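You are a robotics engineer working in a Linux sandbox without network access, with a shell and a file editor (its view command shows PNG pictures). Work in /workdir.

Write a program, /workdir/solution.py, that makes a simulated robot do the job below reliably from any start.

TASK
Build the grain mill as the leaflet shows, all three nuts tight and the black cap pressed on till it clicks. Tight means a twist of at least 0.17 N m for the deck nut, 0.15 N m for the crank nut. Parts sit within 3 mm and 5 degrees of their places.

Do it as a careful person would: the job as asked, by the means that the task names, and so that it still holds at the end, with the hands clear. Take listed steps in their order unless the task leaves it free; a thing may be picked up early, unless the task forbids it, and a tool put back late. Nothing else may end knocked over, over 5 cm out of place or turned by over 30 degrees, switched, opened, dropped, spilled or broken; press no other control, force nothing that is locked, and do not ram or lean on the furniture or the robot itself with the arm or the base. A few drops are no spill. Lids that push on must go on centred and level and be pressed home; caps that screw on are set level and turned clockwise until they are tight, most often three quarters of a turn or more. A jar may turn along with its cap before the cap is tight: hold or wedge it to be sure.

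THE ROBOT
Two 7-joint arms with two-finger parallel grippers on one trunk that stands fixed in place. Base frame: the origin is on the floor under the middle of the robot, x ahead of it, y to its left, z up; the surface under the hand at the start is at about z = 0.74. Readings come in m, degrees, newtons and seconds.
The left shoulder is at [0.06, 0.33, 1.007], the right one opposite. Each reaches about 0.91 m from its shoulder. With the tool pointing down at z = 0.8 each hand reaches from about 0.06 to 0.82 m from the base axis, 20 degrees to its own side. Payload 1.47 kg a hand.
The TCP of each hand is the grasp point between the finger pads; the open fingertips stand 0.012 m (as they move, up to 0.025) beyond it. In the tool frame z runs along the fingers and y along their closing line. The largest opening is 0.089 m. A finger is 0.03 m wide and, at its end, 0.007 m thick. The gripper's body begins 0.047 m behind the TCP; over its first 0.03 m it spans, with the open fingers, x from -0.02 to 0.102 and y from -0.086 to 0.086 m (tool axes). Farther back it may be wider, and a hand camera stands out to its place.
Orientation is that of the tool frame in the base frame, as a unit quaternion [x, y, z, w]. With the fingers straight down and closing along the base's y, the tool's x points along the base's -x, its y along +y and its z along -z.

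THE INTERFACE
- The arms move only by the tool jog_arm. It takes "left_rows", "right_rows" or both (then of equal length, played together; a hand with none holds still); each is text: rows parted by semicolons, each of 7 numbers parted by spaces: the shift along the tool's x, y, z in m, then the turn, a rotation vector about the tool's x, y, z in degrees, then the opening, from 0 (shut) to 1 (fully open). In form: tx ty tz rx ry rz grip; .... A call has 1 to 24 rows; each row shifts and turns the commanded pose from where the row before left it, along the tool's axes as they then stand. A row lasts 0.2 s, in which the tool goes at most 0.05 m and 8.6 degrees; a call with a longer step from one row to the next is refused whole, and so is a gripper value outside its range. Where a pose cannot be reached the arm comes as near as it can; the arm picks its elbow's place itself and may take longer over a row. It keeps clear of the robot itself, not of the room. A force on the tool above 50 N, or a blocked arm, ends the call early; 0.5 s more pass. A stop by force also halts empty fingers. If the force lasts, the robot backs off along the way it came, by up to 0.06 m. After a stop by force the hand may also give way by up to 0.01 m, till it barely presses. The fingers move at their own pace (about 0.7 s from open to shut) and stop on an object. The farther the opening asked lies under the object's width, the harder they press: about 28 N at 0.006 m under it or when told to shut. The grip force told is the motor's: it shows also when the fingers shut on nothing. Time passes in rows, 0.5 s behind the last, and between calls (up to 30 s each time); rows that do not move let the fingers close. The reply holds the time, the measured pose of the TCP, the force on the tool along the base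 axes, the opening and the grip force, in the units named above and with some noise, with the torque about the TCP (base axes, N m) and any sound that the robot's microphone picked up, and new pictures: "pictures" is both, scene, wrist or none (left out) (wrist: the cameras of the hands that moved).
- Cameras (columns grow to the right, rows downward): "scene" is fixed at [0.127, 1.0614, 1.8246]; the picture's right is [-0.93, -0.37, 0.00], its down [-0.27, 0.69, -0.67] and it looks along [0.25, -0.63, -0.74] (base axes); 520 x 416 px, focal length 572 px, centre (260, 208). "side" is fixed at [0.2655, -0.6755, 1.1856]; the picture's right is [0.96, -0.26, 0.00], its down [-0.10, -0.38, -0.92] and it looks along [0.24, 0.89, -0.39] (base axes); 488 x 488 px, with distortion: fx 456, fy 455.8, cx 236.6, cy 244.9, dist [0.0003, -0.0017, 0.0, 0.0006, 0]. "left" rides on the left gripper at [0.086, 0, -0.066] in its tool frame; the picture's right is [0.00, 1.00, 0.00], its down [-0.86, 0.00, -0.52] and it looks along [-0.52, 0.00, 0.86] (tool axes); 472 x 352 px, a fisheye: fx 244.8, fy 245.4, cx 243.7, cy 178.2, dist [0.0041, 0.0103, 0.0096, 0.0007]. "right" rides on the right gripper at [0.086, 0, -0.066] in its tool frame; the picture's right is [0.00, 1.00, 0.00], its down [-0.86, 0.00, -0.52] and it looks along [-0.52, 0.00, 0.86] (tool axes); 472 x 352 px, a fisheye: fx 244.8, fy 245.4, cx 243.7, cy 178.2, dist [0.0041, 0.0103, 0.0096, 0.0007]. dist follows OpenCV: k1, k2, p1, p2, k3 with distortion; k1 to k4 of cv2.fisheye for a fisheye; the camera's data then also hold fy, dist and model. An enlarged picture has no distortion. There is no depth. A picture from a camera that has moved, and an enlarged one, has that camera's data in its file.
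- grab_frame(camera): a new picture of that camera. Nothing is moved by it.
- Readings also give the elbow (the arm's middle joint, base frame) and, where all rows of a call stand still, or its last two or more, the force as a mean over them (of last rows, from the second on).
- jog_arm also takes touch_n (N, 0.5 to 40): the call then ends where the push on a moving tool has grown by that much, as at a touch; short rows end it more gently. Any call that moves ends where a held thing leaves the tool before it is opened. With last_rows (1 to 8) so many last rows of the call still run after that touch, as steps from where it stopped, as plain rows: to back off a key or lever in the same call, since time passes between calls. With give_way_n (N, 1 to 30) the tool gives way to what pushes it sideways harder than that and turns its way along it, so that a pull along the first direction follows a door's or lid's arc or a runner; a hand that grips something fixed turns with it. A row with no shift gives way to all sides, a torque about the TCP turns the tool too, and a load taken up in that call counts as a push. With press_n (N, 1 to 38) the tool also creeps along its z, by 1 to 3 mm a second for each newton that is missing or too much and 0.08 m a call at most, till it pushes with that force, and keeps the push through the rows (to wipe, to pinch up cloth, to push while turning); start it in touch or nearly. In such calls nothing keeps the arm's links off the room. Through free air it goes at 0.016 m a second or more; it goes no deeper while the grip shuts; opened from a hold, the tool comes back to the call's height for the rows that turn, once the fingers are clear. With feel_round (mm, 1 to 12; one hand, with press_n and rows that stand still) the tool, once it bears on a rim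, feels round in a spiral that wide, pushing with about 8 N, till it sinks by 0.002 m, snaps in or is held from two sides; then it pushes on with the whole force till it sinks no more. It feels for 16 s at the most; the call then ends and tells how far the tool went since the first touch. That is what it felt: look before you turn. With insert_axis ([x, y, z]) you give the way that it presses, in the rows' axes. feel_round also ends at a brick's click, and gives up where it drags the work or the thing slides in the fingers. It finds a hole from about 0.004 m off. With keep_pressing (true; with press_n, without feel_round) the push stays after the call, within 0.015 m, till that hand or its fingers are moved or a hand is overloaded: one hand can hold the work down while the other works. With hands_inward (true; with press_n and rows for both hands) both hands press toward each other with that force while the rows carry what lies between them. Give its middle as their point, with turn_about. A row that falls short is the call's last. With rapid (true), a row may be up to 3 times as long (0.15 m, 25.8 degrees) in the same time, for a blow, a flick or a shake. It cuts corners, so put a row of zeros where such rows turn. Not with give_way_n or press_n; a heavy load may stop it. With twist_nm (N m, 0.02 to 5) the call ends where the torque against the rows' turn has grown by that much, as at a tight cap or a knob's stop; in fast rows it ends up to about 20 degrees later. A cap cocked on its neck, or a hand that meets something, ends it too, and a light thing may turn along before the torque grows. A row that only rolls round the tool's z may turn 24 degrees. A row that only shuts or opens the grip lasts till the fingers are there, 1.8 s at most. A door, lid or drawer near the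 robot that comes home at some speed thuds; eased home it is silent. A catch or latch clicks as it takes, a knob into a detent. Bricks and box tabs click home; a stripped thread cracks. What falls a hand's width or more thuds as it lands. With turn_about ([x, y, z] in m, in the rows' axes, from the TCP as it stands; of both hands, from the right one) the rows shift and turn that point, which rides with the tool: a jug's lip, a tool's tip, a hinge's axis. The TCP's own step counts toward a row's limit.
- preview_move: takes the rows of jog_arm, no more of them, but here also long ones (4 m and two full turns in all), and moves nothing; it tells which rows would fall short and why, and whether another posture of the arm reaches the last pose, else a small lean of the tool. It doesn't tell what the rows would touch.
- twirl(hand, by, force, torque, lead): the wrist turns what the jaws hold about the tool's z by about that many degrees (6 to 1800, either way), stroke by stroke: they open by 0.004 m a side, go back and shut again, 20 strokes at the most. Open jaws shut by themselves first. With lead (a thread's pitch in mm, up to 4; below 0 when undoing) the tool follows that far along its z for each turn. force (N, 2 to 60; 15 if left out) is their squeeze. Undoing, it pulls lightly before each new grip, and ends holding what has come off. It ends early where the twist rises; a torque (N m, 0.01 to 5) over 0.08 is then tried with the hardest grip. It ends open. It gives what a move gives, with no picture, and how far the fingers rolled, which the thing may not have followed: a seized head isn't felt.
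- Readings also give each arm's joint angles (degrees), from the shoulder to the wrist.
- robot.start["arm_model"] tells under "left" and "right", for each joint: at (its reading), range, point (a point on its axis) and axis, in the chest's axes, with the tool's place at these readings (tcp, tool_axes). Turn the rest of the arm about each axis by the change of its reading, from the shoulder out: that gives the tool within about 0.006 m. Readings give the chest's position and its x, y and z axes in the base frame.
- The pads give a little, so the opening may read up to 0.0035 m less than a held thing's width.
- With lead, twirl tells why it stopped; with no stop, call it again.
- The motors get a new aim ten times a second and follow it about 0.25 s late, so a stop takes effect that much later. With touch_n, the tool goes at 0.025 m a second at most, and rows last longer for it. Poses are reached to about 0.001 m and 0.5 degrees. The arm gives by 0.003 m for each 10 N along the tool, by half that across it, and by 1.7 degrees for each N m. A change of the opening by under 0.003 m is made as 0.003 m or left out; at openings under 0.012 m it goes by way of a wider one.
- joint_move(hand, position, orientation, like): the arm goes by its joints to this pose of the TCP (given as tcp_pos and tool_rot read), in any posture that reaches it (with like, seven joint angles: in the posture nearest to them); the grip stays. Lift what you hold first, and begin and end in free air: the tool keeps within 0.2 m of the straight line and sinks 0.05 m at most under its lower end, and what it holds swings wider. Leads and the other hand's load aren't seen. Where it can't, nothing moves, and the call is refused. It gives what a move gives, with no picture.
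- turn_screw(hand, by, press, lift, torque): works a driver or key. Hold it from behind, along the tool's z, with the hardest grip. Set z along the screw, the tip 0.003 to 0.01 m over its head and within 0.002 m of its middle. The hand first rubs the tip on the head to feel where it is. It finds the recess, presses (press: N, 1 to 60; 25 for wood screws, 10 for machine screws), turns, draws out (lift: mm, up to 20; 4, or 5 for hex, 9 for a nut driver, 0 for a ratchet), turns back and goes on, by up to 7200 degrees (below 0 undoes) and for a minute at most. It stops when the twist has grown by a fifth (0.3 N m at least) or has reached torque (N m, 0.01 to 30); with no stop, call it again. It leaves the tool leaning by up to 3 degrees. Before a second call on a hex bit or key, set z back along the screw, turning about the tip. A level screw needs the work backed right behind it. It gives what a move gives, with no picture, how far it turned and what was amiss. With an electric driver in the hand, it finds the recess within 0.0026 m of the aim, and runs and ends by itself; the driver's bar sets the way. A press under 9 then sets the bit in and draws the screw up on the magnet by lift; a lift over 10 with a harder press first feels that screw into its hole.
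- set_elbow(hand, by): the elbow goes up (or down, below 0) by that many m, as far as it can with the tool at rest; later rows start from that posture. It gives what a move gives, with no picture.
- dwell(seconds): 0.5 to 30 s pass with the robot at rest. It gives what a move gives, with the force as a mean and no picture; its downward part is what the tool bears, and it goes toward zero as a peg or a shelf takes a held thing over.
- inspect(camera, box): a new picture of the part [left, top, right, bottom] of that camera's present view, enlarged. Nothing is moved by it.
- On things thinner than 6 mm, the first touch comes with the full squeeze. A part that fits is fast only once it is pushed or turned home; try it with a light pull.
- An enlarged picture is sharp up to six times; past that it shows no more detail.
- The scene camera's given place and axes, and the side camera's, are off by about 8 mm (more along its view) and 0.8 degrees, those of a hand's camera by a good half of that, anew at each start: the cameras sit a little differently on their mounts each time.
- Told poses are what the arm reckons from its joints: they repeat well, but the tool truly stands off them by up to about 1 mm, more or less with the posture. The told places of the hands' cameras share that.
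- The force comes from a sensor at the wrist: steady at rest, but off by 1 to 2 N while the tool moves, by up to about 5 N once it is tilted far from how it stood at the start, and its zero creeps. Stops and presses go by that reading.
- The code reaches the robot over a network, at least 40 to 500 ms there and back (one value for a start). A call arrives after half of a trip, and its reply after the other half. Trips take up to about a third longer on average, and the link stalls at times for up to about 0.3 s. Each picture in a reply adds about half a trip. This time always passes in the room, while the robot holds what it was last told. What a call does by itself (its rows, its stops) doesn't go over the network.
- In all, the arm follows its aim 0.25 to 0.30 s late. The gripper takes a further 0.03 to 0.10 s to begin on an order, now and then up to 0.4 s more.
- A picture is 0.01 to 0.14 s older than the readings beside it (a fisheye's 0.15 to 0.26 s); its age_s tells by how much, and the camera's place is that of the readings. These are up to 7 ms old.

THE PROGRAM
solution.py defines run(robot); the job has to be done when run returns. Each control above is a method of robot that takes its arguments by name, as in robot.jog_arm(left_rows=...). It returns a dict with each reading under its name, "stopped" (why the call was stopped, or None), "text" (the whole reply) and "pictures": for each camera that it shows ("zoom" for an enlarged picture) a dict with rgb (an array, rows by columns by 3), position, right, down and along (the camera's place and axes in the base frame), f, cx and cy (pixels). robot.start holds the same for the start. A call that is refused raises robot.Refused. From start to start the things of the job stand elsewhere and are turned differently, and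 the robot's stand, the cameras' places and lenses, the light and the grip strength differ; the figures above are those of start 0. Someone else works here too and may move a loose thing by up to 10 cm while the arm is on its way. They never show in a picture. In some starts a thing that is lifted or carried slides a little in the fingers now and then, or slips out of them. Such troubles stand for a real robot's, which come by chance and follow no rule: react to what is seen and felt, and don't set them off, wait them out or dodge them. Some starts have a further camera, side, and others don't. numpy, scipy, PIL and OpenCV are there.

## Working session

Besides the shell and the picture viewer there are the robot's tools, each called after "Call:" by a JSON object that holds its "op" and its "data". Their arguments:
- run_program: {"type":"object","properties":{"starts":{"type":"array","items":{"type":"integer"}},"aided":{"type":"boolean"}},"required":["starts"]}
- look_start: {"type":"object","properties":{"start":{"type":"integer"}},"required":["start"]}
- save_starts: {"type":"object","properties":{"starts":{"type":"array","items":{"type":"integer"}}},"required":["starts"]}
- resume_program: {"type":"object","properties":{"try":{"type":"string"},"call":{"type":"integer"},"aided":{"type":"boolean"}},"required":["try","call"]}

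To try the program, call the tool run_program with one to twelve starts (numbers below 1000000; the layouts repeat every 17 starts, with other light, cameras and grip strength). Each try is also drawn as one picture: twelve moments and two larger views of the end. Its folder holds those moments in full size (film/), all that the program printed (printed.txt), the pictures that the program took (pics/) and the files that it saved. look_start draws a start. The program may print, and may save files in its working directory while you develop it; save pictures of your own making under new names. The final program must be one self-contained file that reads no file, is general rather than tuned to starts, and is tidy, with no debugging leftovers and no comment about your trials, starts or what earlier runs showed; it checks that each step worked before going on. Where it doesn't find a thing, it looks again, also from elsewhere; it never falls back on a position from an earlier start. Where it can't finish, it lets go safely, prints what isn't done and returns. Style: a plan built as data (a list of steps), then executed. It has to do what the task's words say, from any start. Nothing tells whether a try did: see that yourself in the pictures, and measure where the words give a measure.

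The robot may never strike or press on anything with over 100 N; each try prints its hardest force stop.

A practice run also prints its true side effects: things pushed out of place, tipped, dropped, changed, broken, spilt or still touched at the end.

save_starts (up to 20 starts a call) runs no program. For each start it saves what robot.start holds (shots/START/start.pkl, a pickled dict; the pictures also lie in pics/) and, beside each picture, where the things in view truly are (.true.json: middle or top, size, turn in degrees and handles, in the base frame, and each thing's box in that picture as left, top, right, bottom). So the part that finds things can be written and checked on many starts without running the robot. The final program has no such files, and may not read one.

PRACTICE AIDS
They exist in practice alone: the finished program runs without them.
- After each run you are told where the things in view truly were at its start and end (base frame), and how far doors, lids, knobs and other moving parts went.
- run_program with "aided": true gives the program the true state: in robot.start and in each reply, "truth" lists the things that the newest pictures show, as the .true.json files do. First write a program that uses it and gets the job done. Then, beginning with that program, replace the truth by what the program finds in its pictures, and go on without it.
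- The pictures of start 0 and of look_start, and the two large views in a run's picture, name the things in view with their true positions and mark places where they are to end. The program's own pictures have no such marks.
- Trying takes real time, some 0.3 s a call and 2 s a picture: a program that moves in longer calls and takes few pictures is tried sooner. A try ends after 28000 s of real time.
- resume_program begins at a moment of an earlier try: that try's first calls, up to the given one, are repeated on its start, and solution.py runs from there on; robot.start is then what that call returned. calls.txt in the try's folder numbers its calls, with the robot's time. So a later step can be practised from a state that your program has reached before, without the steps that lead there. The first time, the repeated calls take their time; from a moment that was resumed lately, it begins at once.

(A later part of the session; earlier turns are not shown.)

```bash
cd /workdir && ls && wc -l src/*.py dev.py build.py && cat build.py dev.py lg.sh
```

```text
a.txt
b.txt
build.py
cols.pkl
data.py
dev.py
ed.py
err1.json
errs.pkl
exp1.py
exp2.py
fa.pkl
fb.pkl
fitdims.py
lg.sh
log.txt
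montage.py
mosaic.py
ov.py
pics
runs
shots
showshots.py
solution.py
src
start0
t1.py
t_cal.py
t_choose.py
t_col.py
t_dbg.py
t_find.py
t_find2.py
t_reach.py
v
x1.py
x2.py
  225 src/a_geometry.py
  108 src/b_parts.py
  214 src/c_vision.py
  142 src/d_find.py
  203 src/e_arm.py
   90 src/f_plan.py
  194 src/g_bench.py
  342 src/h_work.py
  183 src/i_finish.py
   83 dev.py
    9 build.py
 1793 total
"""build.py LAST [RUN K] [extra.py]: development build"""
import sys, glob, base64, zlib, pickle
a = sys.argv[1:]; extra = [x for x in a if x.endswith('.py')]; a = [x for x in a if x not in extra]
src = ''.join(open(f).read() for f in sorted(glob.glob('src/[a-y]_*.py')) if 'v0' not in f)
state = None
if len(a) > 1:
    raw = open(f'runs/{a[1]}/state_{a[2]}.pkl', 'rb').read(); state = base64.b64encode(zlib.compress(raw)).decode(); print('resume at call', pickle.loads(raw)['n'])
if 'class Builder' not in src: src += '\nBuilder = Fitter\n'
open('solution.py', 'w').write(src + open('dev.py').read() + f'STATE = {state!r}\nLAST = {a[0]}\n' + ''.join(open(x).read() for x in extra))


# development aids (not in the final program)
import builtins, pickle, time, os, base64, zlib, traceback
LOG = open('log.txt', 'w')
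def fmt(x):
    if isinstance(x, np.ndarray) and x.shape == (4, 4): return '<%.1f %.1f %.1f|%s>' % (*x[:3, 3], ' '.join('%.1f' % v for v in (heading(x), tilt(x))))
    if isinstance(x, np.ndarray): return '[' + ' '.join('%.1f' % v for v in x.ravel()) + ']'
    return '%.2f' % x if isinstance(x, float) else str(x)
def log(*a): builtins.print(*map(fmt, a), file=LOG, flush=True)
class Counted:
    def __init__(self, robot, n=0): self._r, self.n, self.start, self.Refused = robot, n, robot.start, robot.Refused
    def __getattr__(self, name):
        def call(**k):
            r = getattr(self._r, name)(**k); self.n += 1; self.last = r
            odd = [l[:200] for l in r['text'].split('\n') if l.strip() and not l.startswith(('left_', 'right_', 'clock', 'chest', 'truth', 'left joints', 'right joints')) and 'joints allow a turn' not in l and 'as much as was asked' not in l and name != 'inspect']
            if odd: log('   #%d' % self.n, name, *odd)
            return r
        return call
def wrapm(cls, name, before=None, after=None):
    f = getattr(cls, name, None)
    if f is None: return
    def g(self, *a, **k):
        c = before(self, *a, **k) if before else None
        r = f(self, *a, **k)
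        if after: after(self, r, c, *a, **k)
        return r
    setattr(cls, name, g)
LASTFIT = [None]
_fit_edges = fit_edges
def fit_edges(shape, pose, view, prior, bodies=(), *a, **k):
    f = _fit_edges(shape, pose, view, prior, bodies, *a, **k); LASTFIT[0] = (shape, f, view, bodies); return f
def overlay(tag):
    shape, f, view, bodies = LASTFIT[0]
    im = np.clip(255 * (view.rgb[:, :, ::-1] / 255.) ** 0.7, 0, 255).astype(np.uint8).copy()
    pts, _, _ = visible_edges(shape, f.pose, view, bodies, 500)
    for p in view.project(apply(f.pose, pts)): cv2.circle(im, tuple(np.round(p * 4).astype(int)), 3, (0, 255, 255), -1, cv2.LINE_AA, 2)
    im = im[::-1, ::-1].copy(); cv2.putText(im, tag, (3, 14), 0, .5, (0, 0, 255), 1)
    cv2.imwrite('o%s.jpg' % tag.replace(' ', '_'), im)
def _look(self, r, c, arm, thing, *a, **k):
    f = LASTFIT[0][1]; overlay('%04d %s' % (arm.robot.n, thing.kind))
    log('  #%d look' % arm.robot.n, arm.side[0], thing.kind + ('*' if thing is arm.held else ''), 'sup %.2f len %d' % (f.support, f.length), 'd', change_between(thing.pose, f.pose))
wrapm(Fitter, 'look', after=_look)
wrapm(Fitter, 'choose', lambda *a: time.process_time(), lambda s, r, c, thing, seats, *a: None)
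wrapm(Fitter, 'grasp', lambda s, thing, r, rise: log('  choose', r.arm.side, 'w', r.grip.width, 'lean %.0f' % (180 - tilt(r.hold)), 'bearing %.0f' % bearing_of(thing.pose @ r.hold), 'slide', r.slide, 'at', thing.pose))
wrapm(Bench, 'search', lambda s, kind: log('SEARCH', kind))
wrapm(Fitter, 'relay', lambda s, step, thing: log('RELAY', thing.kind))
wrapm(Fitter, 'lower', after=lambda s, r, c, arm, seat, h, *a, **k: log('  #%d lower' % arm.robot.n, 'to', float(h), 'at', (inverse(seat) @ arm.pose @ arm.in_hand)[:3, 3], 'F', arm.force, bool(r)))
wrapm(Arm, 'jaws', after=lambda s, r, c, o: log('  #%d jaws %.1f -> %.1f' % (s.robot.n, o, s.width), 'F', s.force, 'joints', np.array(s.joints).round().astype(int).tolist(), s.posture(s.pose)[1].round().astype(int).tolist()))
wrapm(Arm, 'rest', lambda s: s.pose, lambda s, r, c: norm(c[:3, 3] - s.pose[:3, 3]) > 0.3 and log('  #%d crept' % s.robot.n, s.pose[:3, 3] - c[:3, 3]))
wrapm(Arm, 'settle', lambda s, t: (s.robot.n, s.pose), lambda s, r, c, t: log('  #%d settle' % s.robot.n, 'n', s.robot.n - c[0], 'was', change_between(t, c[1]), 'is', change_between(t, s.pose)))
wrapm(Arm, 'follow', after=lambda s, r, c, poses, *a, **k: 'twist_nm' in k and log('  #%d stroke' % s.robot.n, len(poses), 'b %.0f' % bearing_of(s.pose), 'F', s.force, 'T', s.torque * 100, 'w', s.width, 'j7', s.joints[6]))
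def dump(bench, k):
    d = dict(n=bench.arms[0].robot.n, k=k, loose=[(t.kind, t.pose) for t in bench.loose], mill={n: (t.kind, t.pose) for n, t in bench.mill.items()},
             walls=[(s.low, s.high, p) for s, p in bench.walls],
             arms=[{a: ({**b, 'rgb': None} if a == 'lens' else b) for a, b in vars(arm).items() if a not in ('robot', 'reply')} for arm in bench.arms])
    pickle.dump(d, open('state_%d.pkl' % k, 'wb'))
def restore(robot, blob):
    d = pickle.loads(zlib.decompress(base64.b64decode(blob))); robot.n = d['n']
    b = Builder.__new__(Builder); b.arms = []
    for v in d['arms']:
        a = Arm.__new__(Arm); vars(a).update(v); a.robot = robot; a.at_rest = False; a.clicked = False; b.arms.append(a)
    b.loose = [Thing(*t) for t in d['loose']]; b.mill = {n: Thing(*t) for n, t in d['mill'].items()}; b.lost = {}
    if abs(np.linalg.det(b.mill['base'].pose) - 1) > 1e-6:
        b.mill['base'].pose = standing(b.mill['base'].pose)
        for st in PLAN:
            if st.name in b.mill: b.mill[st.name].pose = b.seat(st, st.turns[0])
    b.walls = [(Shape([Box(*zip(lo, hi))], pitch=12), p) for lo, hi, p in d['walls']]
    return b, d['k']
def run(robot):
    robot = Counted(robot)
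    if STATE: bench, first = restore(robot, STATE)
    else:
        bench, first = Builder(robot), 0; bench.survey(); log('survey', *[t.kind for t in bench.loose], '%.0fs' % time.process_time())
    try:
        for k, step in list(enumerate(PLAN))[first:LAST]:
            dump(bench, k); log('STEP', k, step.name, '#%d' % robot.n, 'cpu %.0f' % time.process_time())
            bench.fit_part(step)
        dump(bench, min(LAST, len(PLAN))); log('END', '#%d' % robot.n)
        if LAST > 18: bench.point_crank(PLAN[15]); [bench.park(a) for a in bench.arms]; log('DONE', '#%d' % robot.n)
        if 'extra' in globals(): extra(bench, robot)
    except Exception as e:
        log(traceback.format_exc()[-900:]); print('FAILED', repr(e)[:150])
#!/bin/bash
# lg.sh RUN [from-step-regex]: condensed log
sed -n "/${2:-STEP}/,\$p" runs/$1/log.txt | grep -v -e crept | sed 's/; the commanded pose is now the measured one//; s/-0\.0/0/g; s/0\.0\b/0/g; s/ joints .*//' | cut -c1-150 | awk '/ stroke /{n++; if(n%8!=1 && prev!~/stopped/) {prev=$0; next}} {print; prev=$0}'
```

```bash
cd /workdir && cat src/a_geometry.py src/b_parts.py
```

```text
import functools
import itertools
import math
from dataclasses import dataclass, field

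import cv2
import numpy as np
from scipy.spatial.transform import Rotation

# ----------------------------------------------------------------------------
# Poses (4 x 4 matrices) and solid shapes
# ----------------------------------------------------------------------------

UP = np.array([0.0, 0.0, 1.0])


def frame(position=(0, 0, 0), turn=(0, 0, 0)):
    """The pose with this position and this rotation vector (degrees)."""
    pose = np.eye(4)
    pose[:3, :3] = cv2.Rodrigues(np.radians(np.asarray(turn, float)))[0]
    pose[:3, 3] = position
    return pose


def shift(x=0.0, y=0.0, z=0.0):
    return frame((x, y, z))


def spin(x=0.0, y=0.0, z=0.0):
    return frame(turn=(x, y, z))


def moved(pose, by):
    """The pose shifted along the base axes."""
    return frame(by) @ pose


def inverse(pose):
    out = np.eye(4)
    out[:3, :3] = pose[:3, :3].T
    out[:3, 3] = -pose[:3, :3].T @ pose[:3, 3]
    return out


def apply(pose, points):
    return np.asarray(points, float) @ pose[:3, :3].T + pose[:3, 3]


def rotation_vector(pose):
    return Rotation.from_matrix(pose[:3, :3]).as_rotvec(degrees=True)


def squared(pose):
    """The pose without the rounding errors of its axes."""
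    return frame(pose[:3, 3], rotation_vector(pose))


def heading(pose):
    return math.degrees(math.atan2(pose[1, 0], pose[0, 0]))


def tilt(pose):
    return math.degrees(math.acos(np.clip(pose[2, 2], -1, 1)))


def wrap(angle, period=360.0):
    return (angle + period / 2) % period - period / 2


def norm(vectors):
    return np.sqrt(np.sum(np.square(vectors), axis=-1))


def unit(vectors):
    return vectors / np.maximum(norm(vectors), 1e-9)[..., None]


def samples(count):
    """Evenly spread fractions between 0 and 1."""
    count = max(int(count), 1)
    return (np.arange(count) + 0.5) / count


class Box:
    """An axis-parallel box; each side is a range, or a half width about 0."""

    def __init__(self, x, y, z):
        spans = np.array([(-s, s) if np.isscalar(s) else sorted(s) for s in (x, y, z)], float)
        self.low, self.high = spans.T

    def distance(self, points):
        over = np.abs(points - (self.low + self.high) / 2) - (self.high - self.low) / 2
        return np.maximum(np.maximum(over[..., 0], over[..., 1]), over[..., 2])

    def creases(self, pitch):
        for axis in range(3):
            along = np.eye(3)[axis]
            length = self.high[axis] - self.low[axis]
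            for corner in itertools.product(*zip(self.low, self.high)):
                if corner[axis] == self.low[axis]:
                    points = corner + np.outer(samples(length / pitch + 0.137) * length, along)
                    yield points, np.tile(along, (len(points), 1))

    def outlines(self, eye, pitch):
        return ()


class Cone:
    """A cylinder or cut cone along z, from radius r0 at z0 to radius r1 at z1."""

    def __init__(self, z0, z1, r0, r1=None, x=0.0, y=0.0):
        self.z0, self.z1, self.r0, self.r1 = z0, z1, r0, r0 if r1 is None else r1
        self.x, self.y = x, y
        self.slope = (self.r1 - r0) / (z1 - z0)
        wide = max(r0, self.r1)
        self.low, self.high = np.array([x - wide, y - wide, z0]), np.array([x + wide, y + wide, z1])

    def radius(self, z):
        return self.r0 + self.slope * (z - self.z0)

    def distance(self, points):
        z = points[..., 2]
        out = np.hypot(points[..., 0] - self.x, points[..., 1] - self.y) - self.radius(z)
        return np.maximum(out / math.hypot(1, self.slope), np.maximum(self.z0 - z, z - self.z1))

    def creases(self, pitch):
        for z, r in ((self.z0, self.r0), (self.z1, self.r1)):
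            angle = 2 * np.pi * samples(max(32, 2 * np.pi * r / pitch))
            cos, sin, zero = np.cos(angle), np.sin(angle), np.zeros(len(angle))
            yield np.stack([self.x + r * cos, self.y + r * sin, z + zero], 1), np.stack([-sin, cos, zero], 1)

    def outlines(self, eye, pitch):
        """The two lines along which the mantle turns away from the eye."""
        away = math.hypot(eye[0] - self.x, eye[1] - self.y)
        if abs(self.radius(eye[2])) >= away:
            return
        z = self.z0 + (self.z1 - self.z0) * samples((self.z1 - self.z0) / pitch + 0.137)
        for side in (-1, 1):
            angle = math.atan2(eye[1] - self.y, eye[0] - self.x) + side * math.acos(self.radius(eye[2]) / away)
            cos, sin = math.cos(angle), math.sin(angle)
            points = np.stack([self.x + self.radius(z) * cos, self.y + self.radius(z) * sin, z], 1)
            yield points, np.tile(unit(np.array([self.slope * cos, self.slope * sin, 1])), (len(z), 1))


def lathe(*profile, x=0.0, y=0.0):
    """The cones of a turned profile, given as (z, radius) from the bottom up."""
    return [Cone(z0, z1, r0, r1, x, y) for (z0, r0), (z1, r1) in zip(profile, profile[1:]) if z1 > z0]


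def bore(z0, z1, radius, chamfer=0.0, x=0.0, y=0.0):
    """A round hole right through, with a chamfer at both mouths."""
    mouth = radius + chamfer
    return [Cone(z0 - 9, z1 + 9, radius, radius, x, y),
            *lathe((z0, mouth), (z0 + chamfer, radius), (z1 - chamfer, radius), (z1, mouth), x=x, y=y)]


def square_hole(z0, z1, half):
    return [Box(half, half, (z0 - 9, z1 + 9)), Box(half, half, (z0, z1))]


class Shape:
    """Solids less hollows, plus inserts that stand in the hollows, less holes through it all."""

    def __init__(self, solids, hollows=(), inserts=(), holes=(), pitch=1.5):
        self.solids, self.hollows, self.inserts, self.holes = map(list, (solids, hollows, inserts, holes))
        self.pitch = pitch
        self.low = np.min([s.low for s in self.solids + self.inserts], 0)
        self.high = np.max([s.high for s in self.solids + self.inserts], 0)
        self.middle = (self.low + self.high) / 2
        self.radius = float(norm(self.high - self.middle))
        self.corners = np.array(list(itertools.product(*zip(self.low, self.high))))
        self.crease_points, self.crease_tangents = self._real_creases()
        self.sparse = self.crease_points[np.unique(np.round(self.crease_points / 3), axis=0, return_index=True)[1]]

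    def distance(self, points, reach=10.0):
        """Roughly the signed distance to the surface; right up to reach."""
        out = np.full(points.shape[:-1], float(reach))
        near = np.all((points > self.low - reach) & (points < self.high + reach), -1)
        if near.any():
            close = points[near]
            value = np.min([s.distance(close) for s in self.solids], 0)
            for hollow in self.hollows:
                value = np.maximum(value, -hollow.distance(close))
            for insert in self.inserts:
                value = np.minimum(value, insert.distance(close))
            for hole in self.holes:
                value = np.maximum(value, -hole.distance(close))
            out[near] = np.minimum(value, reach)
        return out

    def _real_creases(self):
        """The pieces' edges, without those that are buried or lie in a flat face."""
        pieces = self.solids + self.hollows + self.inserts + self.holes
        lines = [line for piece in pieces for line in piece.creases(self.pitch)]
        points, tangents = (np.concatenate(part) for part in zip(*lines))
        first = np.unique(np.round(points * 4), axis=0, return_index=True)[1]
        points, tangents = points[first], tangents[first]
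        across = unit(np.cross(tangents, [0.31, 0.53, 0.79]))
        angle = 2 * np.pi * samples(24)[:, None, None]
        ring = points + 0.25 * (np.cos(angle) * across + np.sin(angle) * np.cross(tangents, across))
        filled = np.sum(self.distance(ring) < 1e-6, 0)
        keep = (filled > 1) & (filled < 23) & (np.abs(filled - 12) > 1)
        return points[keep], tangents[keep]

    def edges(self, eye):
        """Points and tangents of all creases, and of the outlines as seen from the eye."""
        lines = [(self.crease_points, self.crease_tangents)]
        for solid in self.solids + self.inserts:
            for points, tangents in solid.outlines(eye, self.pitch):
                on_surface = np.abs(self.distance(points)) < 0.1
                lines.append((points[on_surface], tangents[on_surface]))
        return tuple(np.concatenate(part) for part in zip(*lines))


def clearance(body, others, reach=12.0):
    """The least gap between a body and others, all given as (shape, pose); reach at the most."""
    shape, pose = body
    least = reach
    for other, other_pose in others:
        between = inverse(pose) @ other_pose
        box = apply(between, other.corners)
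        if np.all(box.min(0) < shape.high + reach) and np.all(box.max(0) > shape.low - reach):
            least = min(least, shape.distance(apply(between, other.sparse), reach).min(),
                        other.distance(apply(inverse(between), shape.sparse), reach).min())
    return least


# ----------------------------------------------------------------------------
# The kit and the gripper, in millimetres. A part's origin is in its underside.
# ----------------------------------------------------------------------------

def base_shape():
    """Plate, grooved posts and studs; the drawer's side is -y."""
    z = (17, 93)
    solids = [Box(74.7, 74.7, (0, 17))]
    for s in (-1, 1):
        inner, groove, outer = (38.1 * s, 43.6 * s), (43.6 * s, 52.5 * s), (52.5 * s, 58 * s)
        solids += [Box(inner, (-58, -38.1), z), Box(groove, (-58, -43.6), z), Box(outer, (-58, -38.1), z),
                   Box(inner, (38.1, 43.6), z), Box(outer, (38.1, 43.6), z),
                   Box((43.6 * s, 58 * s), (43.6, 52.5), z), Box((38.1 * s, 58 * s), (52.5, 58), z),
                   *lathe((93, 3), (116, 3), (117, 2), x=48 * s, y=48 * s)]
    return Shape(solids, pitch=2.0)


def panel_boxes(notched, y=0.0, z=0.0):
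    faces = (y - 3.9, y + 3.9)
    if not notched:
        return [Box(42.8, faces, (z, z + 73.8))]
    return [Box(8.55, faces, (z, z + 38.4))] + [Box((8.55 * s, 42.8 * s), faces, (z, z + 73.8)) for s in (-1, 1)]


def bridge_shape():
    solids = [Cone(0, 19.9, 11)]
    for s in (-1, 1):
        solids += [Box((8.5 * s, 43.3 * s), 10.55, (0, 11.5)), Box((43.3 * s, 51.7 * s), 7.55, (3.9, 11.5))]
    return Shape(solids, [Cone(2, 29, 4.3), Cone(18.9, 19.9, 4.3, 5.3)], pitch=1.2)


def hopper_shape():
    return Shape(lathe((0, 20), (7.2, 20), (36.2, 47), (44, 47)),
                 lathe((0, 17.2), (7.2, 17.2), (36.2, 43.5), (44, 43.5))
                 + [Cone(-20, 70, 17.1), Cone(22, 70, 30), Cone(31, 70, 38.2), Cone(36.3, 70, 43.4)],
                 [Cone(36, 44, 13.5)] + [Box((12 * s, 45 * s), 4, (39, 44)) for s in (-1, 1)], bore(36, 44, 9.35, 1.0))


def nut_shape(height, radius):
    return Shape([Cone(0, height, radius), Cone(1.2, height - 1.2, radius + 0.3)], bore(0, height, 3.4, 0.65), pitch=0.7)


SHAPES = {
    'base': base_shape(),
    'plain panel': Shape(panel_boxes(False)),
    'notched panel': Shape(panel_boxes(True)),
    'drawer': Shape([Box(36.5, (-41, -33.3), (0, 71.8)), Box(36, (-33.3, 56.7), (0, 29.4)), Box(5, (-56.3, -41), (19, 29))],
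                    [Box(31.2, (-33.3, 52), (3.7, 29.4)), Box(31.2, (-33.3, 52), (3.7, 40))]),
    'bridge': bridge_shape(),
    'spindle': Shape([Cone(0, 18, 4), Cone(18, 21, 8), Box(3.88, 3.88, (21, 109.5)),
                      *lathe((109.5, 2.9), (121, 2.9), (122, 2))], pitch=1.0),
    'gap ring': Shape([Cone(0, 7, 10.5)], bore(0, 7, 6.08, 0.7), pitch=0.7),
    'cone burr': Shape([Cone(0, 21, 17.5, 11.05)], square_hole(0, 21, 4.45), pitch=0.7),
    'deck': Shape([Box(59.9, 59.9, (0, 11.9))],
                  bore(0, 11.9, 24.4) + bore(0, 11.9, 3.55, x=48, y=48) + bore(0, 11.9, 3.55, x=-48, y=-48)),
    'ring burr': Shape(lathe((0, 23.45), (18, 23.45), (18, 29), (27, 29)),
                       lathe((-9, 18.8), (0, 18.8), (12, 16.8), (18, 16.8), (18, 21), (26, 21), (27, 22), (36, 22))
                       + [Cone(-20, 50, 16.7), Cone(18.1, 50, 20.9)],
                       pitch=1.0),
    'deck nut': nut_shape(12, 10.95),
    'hopper': hopper_shape(),
    'sleeve': Shape([Cone(0, 50, 8.95)], bore(0, 50, 6.03, 0.7), pitch=0.8),
    'crank': Shape([Cone(0, 12, 11.2), Box((9, 66), 5.85, (1.8, 9.8)), Cone(0, 12, 8.9, x=72.3),
                    *lathe((12, 3.47), (51.3, 3.47), (52, 2.8), x=72.3)], square_hole(0, 12, 4.45), pitch=1.0),
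    'crank nut': nut_shape(11, 12.45),
    'crank grip': Shape(lathe((0, 9), (8, 12.5), (22, 12.5), (30, 9)), bore(0, 30, 3.8, 0.8), pitch=0.8),
    'cap': Shape(lathe((0, 8), (11, 8), (14, 5)), pitch=0.6),
    'rack': Shape([Box(34.8, (y0, y1), (0, 19.2)) for y0, y1 in ((-52, -40.5), (-31.5, -4.5), (4.5, 31.5), (40.5, 52))]
                  + [Box(34.8, 52, (0, 6))]),
    'stand': Shape([Cone(0, 20, 24)], [Cone(5, 29, 4.4)], pitch=1.0),
}
RACK_SLOTS = (-36, 0, 36)
SHAPES['loaded rack'] = Shape(SHAPES['rack'].solids + [box for y in RACK_SLOTS for box in panel_boxes(y != 0, y, 6)], pitch=2.5)

FULL_OPENING = 89.0
PAD_HALF_WIDTH = 16.0


def finger_reach(opening):
    """How far the fingertips stand beyond the TCP: they swing on 55 mm links."""
    return math.sqrt(55 ** 2 - (35.5 - (FULL_OPENING - opening) / 2) ** 2) - 29.7


@functools.lru_cache(maxsize=None)
def finger_shape(opening):
    tip, face = finger_reach(opening), opening / 2
    solids = [Box(26, 51, (-80, -46))]
    for s in (-1, 1):
        def across(y0, y1):
            return (face + y0) * s, (face + y1) * s
        solids += [Box(PAD_HALF_WIDTH, across(0, 6.8), (tip - 41.5, tip)),
                   Box(9.5, across(6.8, 12.3), (tip - 41.5, tip - 7.5)),
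                   Box(14, across(2.5, 19), (tip - 62, tip - 41.5)),
                   Box(11, across(19, 33), (tip - 72, tip - 47)),
                   Box(8, (45 * s, (62 + 0.3 * opening) * s), (tip - 100, tip - 57)),
                   Box(15, (12 * s, (face + 14) * s), (-52, tip - 56))]
    return Shape(solids, pitch=3.0)


HAND_BODY = Shape([Box(32, 49, (-115, -80)), Box(39, 44, (-160, -115)), Box(50, 50, (-270, -160)),
                   Box((-57, -32), 17, (-124, -81)), Box((74, 110), 14, (-94, -58)),
                   Box((55, 84), 7, (-113, -82)), Box((32, 55), 7, (-132, -102))], pitch=4.0)


def hand_bodies(tool, opening):
    return [(finger_shape(round(opening)), tool), (HAND_BODY, tool)]
```

```bash
cd /workdir && cat src/e_arm.py src/f_plan.py
```

```text
# ----------------------------------------------------------------------------
# One arm: reach, moves and pictures
# ----------------------------------------------------------------------------

UPPER_ARM, FOREARM, WRIST_OFFSET, WRIST_TO_TCP = 297.7, 351.2, 76.0, 247.0
ROWS_A_CALL = 24


class Trouble(Exception):
    """A step did not go as it should."""


def tool_pose(position, bearing, lean=0.0):
    """Fingers down, the camera toward the bearing, and the fingertips swung that way by the lean."""
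    return frame(position, (0, 0, bearing)) @ spin(y=-lean) @ spin(x=180)


def bearing_of(tool):
    return math.degrees(math.atan2(tool[0, 1], -tool[1, 1]))


class Arm:
    def __init__(self, robot, side):
        self.robot, self.side = robot, side
        self.outward = 1 if side == 'left' else -1
        start = robot.start
        self.shoulder = 1000 * (np.array(start['chest position']) + start['arm_model'][side]['point'][0])
        self.lens = start['pictures'][side]
        self.frame_size = np.array(self.lens['rgb'].shape[1::-1])
        self.clicked = False
        self.note(start)
        self.aim, self.opening = self.pose, FULL_OPENING
        self.mount = self.told_mount = inverse(self.pose) @ told_pose(self.lens)
        self.parking = tool_pose((560, 600 * self.outward, 1050), 30 * self.outward)
        self.held, self.in_hand = None, None

    def note(self, reply):
        """Takes over this arm's readings."""
        self.reply = reply
        self.pose = frame(1000 * np.array(reply[f'{self.side}_tcp_pos']))
        self.pose[:3, :3] = Rotation.from_quat(reply[f'{self.side}_tool_rot']).as_matrix()
        self.force = np.array(reply[f'{self.side}_contact_force'])
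        self.torque = np.array(reply[f'{self.side}_ft_torque'])
        self.width = 1000 * reply[f'{self.side}_gripper_width']
        self.joints = reply[f'{self.side}_joint angles']
        self.at_rest = False
        self.clicked |= any(word in str(reply.get('heard')) for word in ('snap', 'click'))

    # Reach

    def azimuth(self, pose):
        x, y, _ = pose[:3, 3] - self.shoulder
        return math.degrees(math.atan2(y, x))

    def posture(self, tools):
        """Wrist distance and joint angles with the elbow up, for a stack of tool poses."""
        along = tools[..., :3, 2]
        foot = tools[..., :3, 3] - WRIST_TO_TCP * along - self.shoulder
        offset = unit(foot * [1, 1, 0])
        for _ in range(6):
            wrist = foot - WRIST_OFFSET * offset
            span = norm(wrist)
            level = unit(wrist * [1, 1, 0])
            rise = np.arcsin(wrist[..., 2] / span)
            bend_low = np.arccos(np.clip((span ** 2 + FOREARM ** 2 - UPPER_ARM ** 2) / (2 * span * FOREARM), -1, 1))
            bend_high = np.arccos(np.clip((span ** 2 - FOREARM ** 2 + UPPER_ARM ** 2) / (2 * span * UPPER_ARM), -1, 1))
            pitch = (rise - bend_low - math.radians(12.75))[..., None]
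            forearm, above = level * np.cos(pitch) + UP * np.sin(pitch), UP * np.cos(pitch) - level * np.sin(pitch)
            offset = unit(forearm - along * np.sum(forearm * along, -1, keepdims=True))
        mirror = -self.outward
        joints = np.degrees([
            mirror * np.arctan2(level[..., 1], level[..., 0]),
            math.radians(79.84) - rise - bend_high,
            0 * span,
            math.radians(22.9) + bend_low + bend_high,
            mirror * np.arctan2(np.sum(along * np.cross(UP, level), -1), -np.sum(along * above, -1)),
            np.arccos(np.clip(np.sum(forearm * along, -1), -1, 1)),
            mirror * np.arctan2(-np.sum(offset * tools[..., :3, 1], -1), np.sum(offset * tools[..., :3, 0], -1))])
        return span, joints

    def strain(self, tools):
        """0 for poses that suit the arm, more near its limits, and infinite beyond them."""
        span, joints = self.posture(np.asarray(tools))
        slack = np.array([(644 - span) / 45, (span - 200) / 100, (165 - np.abs(joints[6])) / 30,
                          (joints[5] - 12) / 25, (115 - np.abs(joints[4])) / 60])
        return np.where(slack.min(0) < 0, np.inf, np.sum(np.maximum(1 - slack, 0) ** 2, 0))

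    # Moves

    def line(self, start, end, step=45.0, turn=8.0):
        """Poses along a straight move; the wrist rolls the way that keeps it within its range."""
        first, last = (self.azimuth(p) + wrap(bearing_of(p) - self.azimuth(p)) for p in (start, end))
        unturned = spin(z=-first) @ start
        rest = rotation_vector(inverse(unturned) @ spin(z=-last) @ end)
        way = end[:3, 3] - start[:3, 3]
        count = max(1, math.ceil(norm(way) / step), math.ceil((abs(last - first) + norm(rest)) / turn))
        poses = []
        for part in np.arange(1, count + 1) / count:
            pose = spin(z=first + part * (last - first)) @ unturned @ frame(turn=part * rest)
            pose[:3, 3] = start[:3, 3] + part * way
            poses.append(pose)
        return poses

    def rows(self, poses, openings):
        steps = [inverse(a) @ b for a, b in zip([self.aim] + poses, poses)]
        return '; '.join(' '.join(f'{v:.6f}' for v in (*s[:3, 3] / 1000, *rotation_vector(s), o / FULL_OPENING))
                         for s, o in zip(steps, openings))

    def follow(self, poses, openings=None, **options):
        """Jogs through the poses. Returns why it stopped early, or None."""
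        openings = openings or [self.opening] * len(poses)
        for first in range(0, len(poses), ROWS_A_CALL):
            part = slice(first, first + ROWS_A_CALL)
            reply = self.robot.jog_arm(**{f'{self.side}_rows': self.rows(poses[part], openings[part])}, **options)
            self.note(reply)
            self.aim, self.opening = poses[part][-1], openings[part][-1]
            reason = reply['stopped'] or next((key for key in reply if 'out of reach' in key), None)
            if reason:
                self.aim = self.pose
                return reason
        return None

    def route(self, *targets, step=45.0):
        return [pose for start, end in zip((self.aim,) + targets, targets) for pose in self.line(start, end, step)]

    def move(self, *targets, step=45.0, **options):
        return self.follow(self.route(*targets, step=step), **options)

    def settle(self, target, within=0.3):
        """Aims anew, in free air, till the readings agree with the target."""
        for _ in range(3):
            miss = change_between(self.pose, target)
            if norm(miss[:3]) < within and norm(miss[3:]) < within:
                break
            self.aim = self.pose
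            self.move(target, target, step=15)

    def within_reach(self, pose):
        """The pose, drawn toward the shoulder if the arm cannot stretch that far."""
        inward = unit((self.shoulder - pose[:3, 3]) * [1, 1, 0])
        while self.posture(pose)[0] > 642:
            pose = moved(pose, 2 * inward)
        return pose

    def stretched(self, pose):
        """The pose, pushed away from the shoulder till the upper arm leans forward."""
        outward = unit((pose[:3, 3] - self.shoulder) * [1, 1, 0])
        while self.posture(pose)[1][1] < 15:
            pose = moved(pose, 5 * outward)
        return pose

    def jaws(self, opening):
        self.follow([self.aim], [float(np.clip(opening, 0, FULL_OPENING))])

    def rest(self):
        """Waits till the readings stand still."""
        while not self.at_rest:
            before = self.pose
            self.note(self.robot.dwell(seconds=0.5))
            self.at_rest = norm(before[:3, 3] - self.pose[:3, 3]) < 1.0

    def unwind(self, target):
        """Goes to the pose by its joints, into the plain elbow-up posture."""
        self.note(self.robot.joint_move(hand=self.side, position=list(target[:3, 3] / 1000),
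                                        orientation=list(Rotation.from_matrix(target[:3, :3]).as_quat()),
                                        like=[float(j) for j in self.posture(target)[1]]))
        self.aim = target

    # Pictures

    def fisheye_pixels(self, tool, points):
        rays = apply(inverse(tool @ self.mount), points)
        off = np.hypot(rays[:, 0], rays[:, 1])
        angle = np.arctan2(off, rays[:, 2])
        bent = angle * (1 + sum(k * angle ** (2 * i + 2) for i, k in enumerate(self.lens['dist'])))
        return rays[:, :2] * (bent / np.maximum(off, 1e-9))[:, None] * [self.lens['f'], self.lens['fy']] \
            + [self.lens['cx'], self.lens['cy']]

    def would_see(self, tool, points):
        """Which points the camera would see past the fingers and what they hold."""
        pixels = self.fisheye_pixels(tool, points)
        bodies = [(finger_shape(round(self.opening)), tool)] + ([(self.held.shape, tool @ self.in_hand)] if self.held else [])
        return np.all((pixels > 10) & (pixels < self.frame_size - 10), 1) & ~hidden(points, (tool @ self.mount)[:3, 3], bodies)

    def picture(self, points, most=300):
        """An enlarged picture that takes in these points. The arm has to be at rest, since pictures come late."""
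        self.rest()
        pixels, size = self.fisheye_pixels(self.pose, points), self.frame_size
        low, high = np.clip(pixels.min(0), 0, size), np.clip(pixels.max(0), 0, size)
        side = int(np.clip((high - low).max() + 12, 78, most))
        corner = np.clip((low + high - side) / 2, 0, size - side).astype(int)
        zoom = self.robot.inspect(camera=self.side, box=[int(v) for v in (*corner, *(corner + side))])['pictures']['zoom']
        tool = told_pose(zoom) @ inverse(self.told_mount)       # the camera's axes are told more finely than the tool's
        tool[:3, 3] = self.pose[:3, 3]
        return View(zoom, tool, self.mount, self.width)

    def pose_to_see(self, point, bearing, lean, distance, above=5.0):
        """The tool pose that has the point at this distance, so many degrees off the lens axis, away from the fingers."""
        tool = tool_pose((0, 0, 0), bearing, lean)
        ray = distance * np.array([0, -math.sin(math.radians(above)), math.cos(math.radians(above))])
        return moved(tool, np.asarray(point) - apply(tool @ self.mount, ray))


# ----------------------------------------------------------------------------
# The plan
# ----------------------------------------------------------------------------

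ALL_ROUND = tuple(range(0, 360, 15))
ENDWISE = (0, 180)
CROSSWISE = (90, 270)
FOURFOLD = ENDWISE + CROSSWISE


@dataclass(frozen=True)
class Grip:
    """A way to hold a part, in its own frame."""
    width: float
    low: float                  # height of the pads' lowest corner
    bearings: tuple = ALL_ROUND
    at: tuple = (0, 0)
    broad: bool = False         # the pads lie on faces, and not along a line
    spare: float = 12.0         # opening beyond the width on the way in
    leans: tuple = (0, 10, 20, 30, 40, 50)
    cost: float = 0.0

    def tool(self, bearing, lean):
        """The tool's pose in the part's frame."""
        tip = finger_reach(self.width)
        touch = (0, 0, tip - 10) if self.broad else (-14 * math.sqrt(min(lean / 40, 1)), 0, tip)
        tool = tool_pose((0, 0, 0), bearing, lean)
        x, y, _ = apply(tool, touch)
        return moved(tool, (self.at[0] - x, self.at[1] - y, self.low - apply(tool, (-PAD_HALF_WIDTH, 0, tip))[2]))


PANEL_GRIPS = [Grip(7.8, 50, ENDWISE, broad=True), Grip(85.6, 58, CROSSWISE, broad=True, cost=1.5)]

GRIPS = {
    'plain panel': PANEL_GRIPS,
    'notched panel': PANEL_GRIPS,
    'drawer': [Grip(7.7, 45, ENDWISE, (0, -37.15), broad=True), Grip(73, 52, CROSSWISE, (0, -37.15), cost=2)],
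    'bridge': [Grip(22, 2, ENDWISE, broad=True), Grip(22, 12.5, cost=1)],
    'spindle': [Grip(7.8, 75, FOURFOLD, broad=True, spare=20)],
    'gap ring': [Grip(21, 1)],
    'cone burr': [Grip(25.6, 11.7, FOURFOLD, spare=18, leans=(0,))],
    'deck': [Grip(39, 1, ENDWISE, (0, 40.5 * s), spare=10) for s in (-1, 1)]
            + [Grip(39, 1, CROSSWISE, (40.5 * s, 0), spare=10) for s in (-1, 1)],
    'ring burr': [Grip(58, 19)],
    'deck nut': [Grip(22.4, 2.5)],
    'hopper': [Grip(27, 32, (340, 0, 20, 160, 180, 200))],
    'sleeve': [Grip(17.9, 34)],
    'crank': [Grip(11.7, 1.5, ENDWISE, (32, 0), broad=True), Grip(6.9, 20, at=(72.3, 0), broad=True, cost=1)],
    'crank nut': [Grip(25.4, 2.5)],
    'crank grip': [Grip(25, 8)],
    'cap': [Grip(16, 2)],
}


@dataclass(frozen=True)
class Step:
    """A part comes down onto its guide, to its place in the guide's frame."""
    name: str
    kind: str
    guide: str
    place: tuple
    turns: tuple = ALL_ROUND    # the headings, against the guide's, that are as good as each other
    slide: float = 0.0          # how far above its place it may be let go, to slide home in its guide
    short: float = 0.0          # how far above its place it comes to rest, to be screwed or pressed home
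    twist: float = 0.0          # N m, for a nut
    finish: str = ''


PLAN = [
    Step('back panel', 'plain panel', 'base', (0, 48, 18.5), ENDWISE, slide=50),
    Step('left panel', 'notched panel', 'base', (-48, 0, 18.5), CROSSWISE, slide=50),
    Step('right panel', 'notched panel', 'base', (48, 0, 18.5), CROSSWISE, slide=50),
    Step('drawer', 'drawer', 'base', (0, -14.2, 18), (0,), slide=30),
    Step('bridge', 'bridge', 'base', (0, 0, 53), ENDWISE, slide=15),
    Step('spindle', 'spindle', 'bridge', (0, 0, 3), FOURFOLD),
    Step('gap ring', 'gap ring', 'spindle', (0, 0, 21), slide=45),
    Step('cone burr', 'cone burr', 'spindle', (0, 0, 28), FOURFOLD, slide=35),
    Step('deck', 'deck', 'base', (0, 0, 93), ENDWISE, slide=16),
    Step('ring burr', 'ring burr', 'deck', (0, 0, -6), slide=10),
    Step('front deck nut', 'deck nut', 'deck', (-48, -48, 12), short=6.4, twist=0.17, finish='tighten_deck_nut'),
    Step('back deck nut', 'deck nut', 'deck', (48, 48, 12), short=6.4, twist=0.17, finish='tighten_deck_nut'),
    Step('hopper', 'hopper', 'ring burr', (0, 0, 20), ENDWISE),
    Step('sleeve', 'sleeve', 'spindle', (0, 0, 49), slide=20),
    Step('crank', 'crank', 'spindle', (0, 0, 99), FOURFOLD),
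    Step('crank nut', 'crank nut', 'spindle', (0, 0, 111), short=6.4, twist=0.15, finish='tighten_crank_nut'),
    Step('crank grip', 'crank grip', 'crank', (72.3, 0, 12)),
    Step('cap', 'cap', 'crank', (72.3, 0, 42), short=2, finish='press_cap'),
]
```

```bash
cd /workdir && cat src/g_bench.py
```

```text
# ----------------------------------------------------------------------------
# What is where, and the ways between
# ----------------------------------------------------------------------------

TABLE_BODY = Shape([Box((250, 1100), 900, (TABLE - 50, TABLE))], pitch=500), np.eye(4)
SWING_HEIGHT = TABLE + 300
TABLE_SPOTS = [(480, 490), (730, 490), (730, 200), (480, 200), (480, -380), (730, -380), (730, -90), (480, -90)]


@dataclass(eq=False)
class Thing:
    kind: str
    pose: np.ndarray

    @property
    def shape(self):
        return SHAPES[self.kind]

    @property
    def body(self):
        return self.shape, self.pose

    @property
    def middle(self):
        return apply(self.pose, self.shape.middle)


def raised(pose, height):
    return moved(pose, UP * height)


def standing(pose):
    return frame((*pose[:2, 3], TABLE), (0, 0, heading(pose)))


class Bench:
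    """The things on the table, the mill as far as it is built, and the two arms."""

    def __init__(self, robot):
        self.arms = [Arm(robot, side) for side in ('left', 'right')]
        self.loose, self.mill, self.walls, self.lost = [], {}, [], {}

    def bodies(self, but=None):
        return [thing.body for thing in (*self.loose, *self.mill.values()) if thing is not but]

    def obstacles(self, but=None):
        return self.bodies(but) + self.walls

    # Ways

    def gap(self, arm, tool, opening, reach=12.0):
        """The least gap between the hand, with what it holds, and all else."""
        bodies = hand_bodies(tool, opening)
        if arm.held:
            bodies.append((arm.held.shape, tool @ arm.in_hand))
        other = self.other(arm)
        others = self.obstacles() + hand_bodies(other.pose, other.opening) + [TABLE_BODY]
        return min(clearance(body, others, reach) for body in bodies)

    def travel(self, arm, target, opening=None):
        """Goes up as far as needed, across, and down to the target."""
        opening = arm.opening if opening is None else opening
        arm.aim = start = arm.pose

        def gap(pose):
            return self.gap(arm, pose, max(opening, arm.opening), 16)

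        ends = [(pose[:3, 3], gap(pose) - 1) for pose in (start, target)]
        tight = min(3, *(least for _, least in ends))

        def wanted(pose):
            return min(15, *(least + 0.2 * norm((pose[:3, 3] - place)[:2]) for place, least in ends))

        for height in np.arange(max(start[2, 3], target[2, 3]), TABLE + 500, 25):
            corners = [raised(pose, height - pose[2, 3]) for pose in (start, target)]
            across = [arm.within_reach(pose) for pose in corners[:1] + arm.line(*corners, step=30)]
            up, down = arm.line(start, across[0], step=30), arm.line(across[-1], target, step=30)
            if all(gap(pose) >= wanted(pose) for pose in across) and all(gap(pose) >= tight for pose in up + down):
                break
        else:
            raise Trouble('no free way for the hand')
        poses = arm.route(*up, *across[1:], *down, target)
        reason = arm.follow(poses, [opening] * len(poses))
        if reason:
            raise Trouble(f'the arm was stopped on its way: {reason}')

    def swing(self, arm, target):
        """Goes by the joints, high over everything, to above the target. That brings the elbow back up."""
        def high(pose):
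            return arm.within_reach(raised(pose, max(SWING_HEIGHT - pose[2, 3], 0)))

        if arm.pose[2, 3] < SWING_HEIGHT - 10:
            self.travel(arm, high(arm.pose))
        arm.unwind(arm.stretched(high(target)))

    def park(self, arm):
        if norm(arm.pose[:3, 3] - arm.parking[:3, 3]) > 5:
            self.swing(arm, arm.parking)

    def take_turn(self, arm):
        """Gets the other arm out of this one's way."""
        self.park(self.other(arm))

    def head_for(self, arm, target, opening=None):
        """Travels to the target with the other arm out of the way, and in a plain posture."""
        self.take_turn(arm)
        if arm.joints[1] < 0 or not -15 < arm.joints[2] < 60:
            self.swing(arm, target)
        self.travel(arm, target, opening)

    def other(self, arm):
        return self.arms[self.arms[0] is arm]

    def nearer_arm(self, point):
        return self.arms[int(point[1] < 0)]

    # The first look round

    def overview(self, arm, spot, bearing=0.0, distance=450.0):
        """A picture of the table round this spot, from high above."""
        point = np.array([*spot, TABLE])
        far = norm((point - arm.shoulder)[:2]) > 560
        self.head_for(arm, arm.within_reach(arm.pose_to_see(point, bearing, 30 if far else 15, distance, 14)), FULL_OPENING)
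        camera = arm.pose @ arm.mount
        square = apply(inverse(camera), point) + 0.445 * distance * np.array([(1, 0, 0), (-1, 0, 0), (0, 1, 0), (0, -1, 0)])
        return arm.picture(apply(camera, square))

    def survey(self):
        """Looks the table over, finds the base, calibrates both hand cameras on it and finds the parts."""
        views = []
        for arm in self.arms:
            self.park(arm)
        for spot in TABLE_SPOTS:
            arm = self.nearer_arm(spot)
            views.append((arm, self.overview(arm, spot)))
        masks = [paint_masks(view) for _, view in views]
        self.walls = [slab for (_, view), mask in zip(views, masks) for slab in leaflets(view, mask)]
        seen = [sighting for (_, view), mask in zip(views, masks) for sighting in sightings('base', view, mask)]
        self.mill['base'] = Thing('base', max(seen, key=lambda sighting: sighting.score).pose)
        for arm in reversed(self.arms):
            self.calibrate(arm)
        for arm, view in views:
            view.pose = view.tool @ arm.mount
        self.adopt([sighting for (_, view), mask in zip(views, masks) for kind in STOCK
                    for sighting in sightings(kind, view, mask)], STOCK)

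    def calibrate(self, arm):
        self.take_turn(arm)
        base = self.mill['base']
        views, fits = [], []
        for turn, lean in ((-100, 0), (-45, 25), (45, 25), (100, 0)):
            def cost(choice):
                off_turn, off_lean, above = choice
                tool = arm.pose_to_see(base.middle, arm.azimuth(base.pose) + turn + off_turn, lean + off_lean, 280, above)
                return arm.strain(tool) + abs(off_turn) / 40 + abs(off_lean) / 15 + abs(above - 8) / 20 \
                    + 10 * (tool[2, 3] < TABLE + 195), tool
            choices = itertools.product((-30, -15, 0, 15, 30), (-20, -10, 0, 10, 20, 30), (0, 8, 16))
            self.travel(arm, min(map(cost, choices), key=lambda entry: entry[0])[1])
            view = arm.picture(apply(base.pose, 1.1 * base.shape.corners))
            pose, score = best_shift(*base.body, view, grid(25, 1.2), 3)
            if score > 0.4:
                views.append(view)
                fits.append(fit_edges(base.shape, pose, view, belief([10, 10, 10, 2, 2, 3]), widths=(6, 5, 4, 3, 2, 1.5, 1, 1)))
        if len(fits) < 3:
            raise Trouble('the base is not where it was seen')
        error, pose = solve_mount(views, fits, base.pose)
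        arm.mount, base.pose = arm.mount @ error, standing(pose)

    def search(self, kind):
        """Looks for a thing of this kind: where it was last, if it was seen at all, and then all over the table."""
        last = self.lost.get(kind, self.mill['base'].middle)[:2]
        for spot in [last] + sorted(TABLE_SPOTS, key=lambda spot: norm(spot - last)):
            view = self.overview(self.nearer_arm(spot), spot)
            self.adopt(sightings(kind, view, paint_masks(view)), {kind: 1})
            if any(thing.kind == kind for thing in self.loose):
                return
        raise Trouble(f'the {kind} is nowhere to be seen')

    def adopt(self, seen, wanted):
        """Takes the best sightings as things, so many of each kind as wanted. Those far from the base count for less."""
        wanted = dict(wanted)

        def worth(sighting):
            away = norm(sighting.pose[:2, 3] - self.mill['base'].pose[:2, 3])
            return sighting.score * math.exp(-(max(away - 400, 0) / 250) ** 2)

        for sighting in sorted(seen, key=worth, reverse=True):
            body = SHAPES[sighting.kind], sighting.pose
            if worth(sighting) > 0.3 and wanted.get(sighting.kind) and not any(overlap(body, other) for other in self.bodies()):
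                wanted[sighting.kind] -= 1
                self.loose += [Thing(kind, sighting.pose @ frame(at))
                               for kind, at in MADE_OF.get(sighting.kind, [(sighting.kind, (0, 0, 0))])]
```

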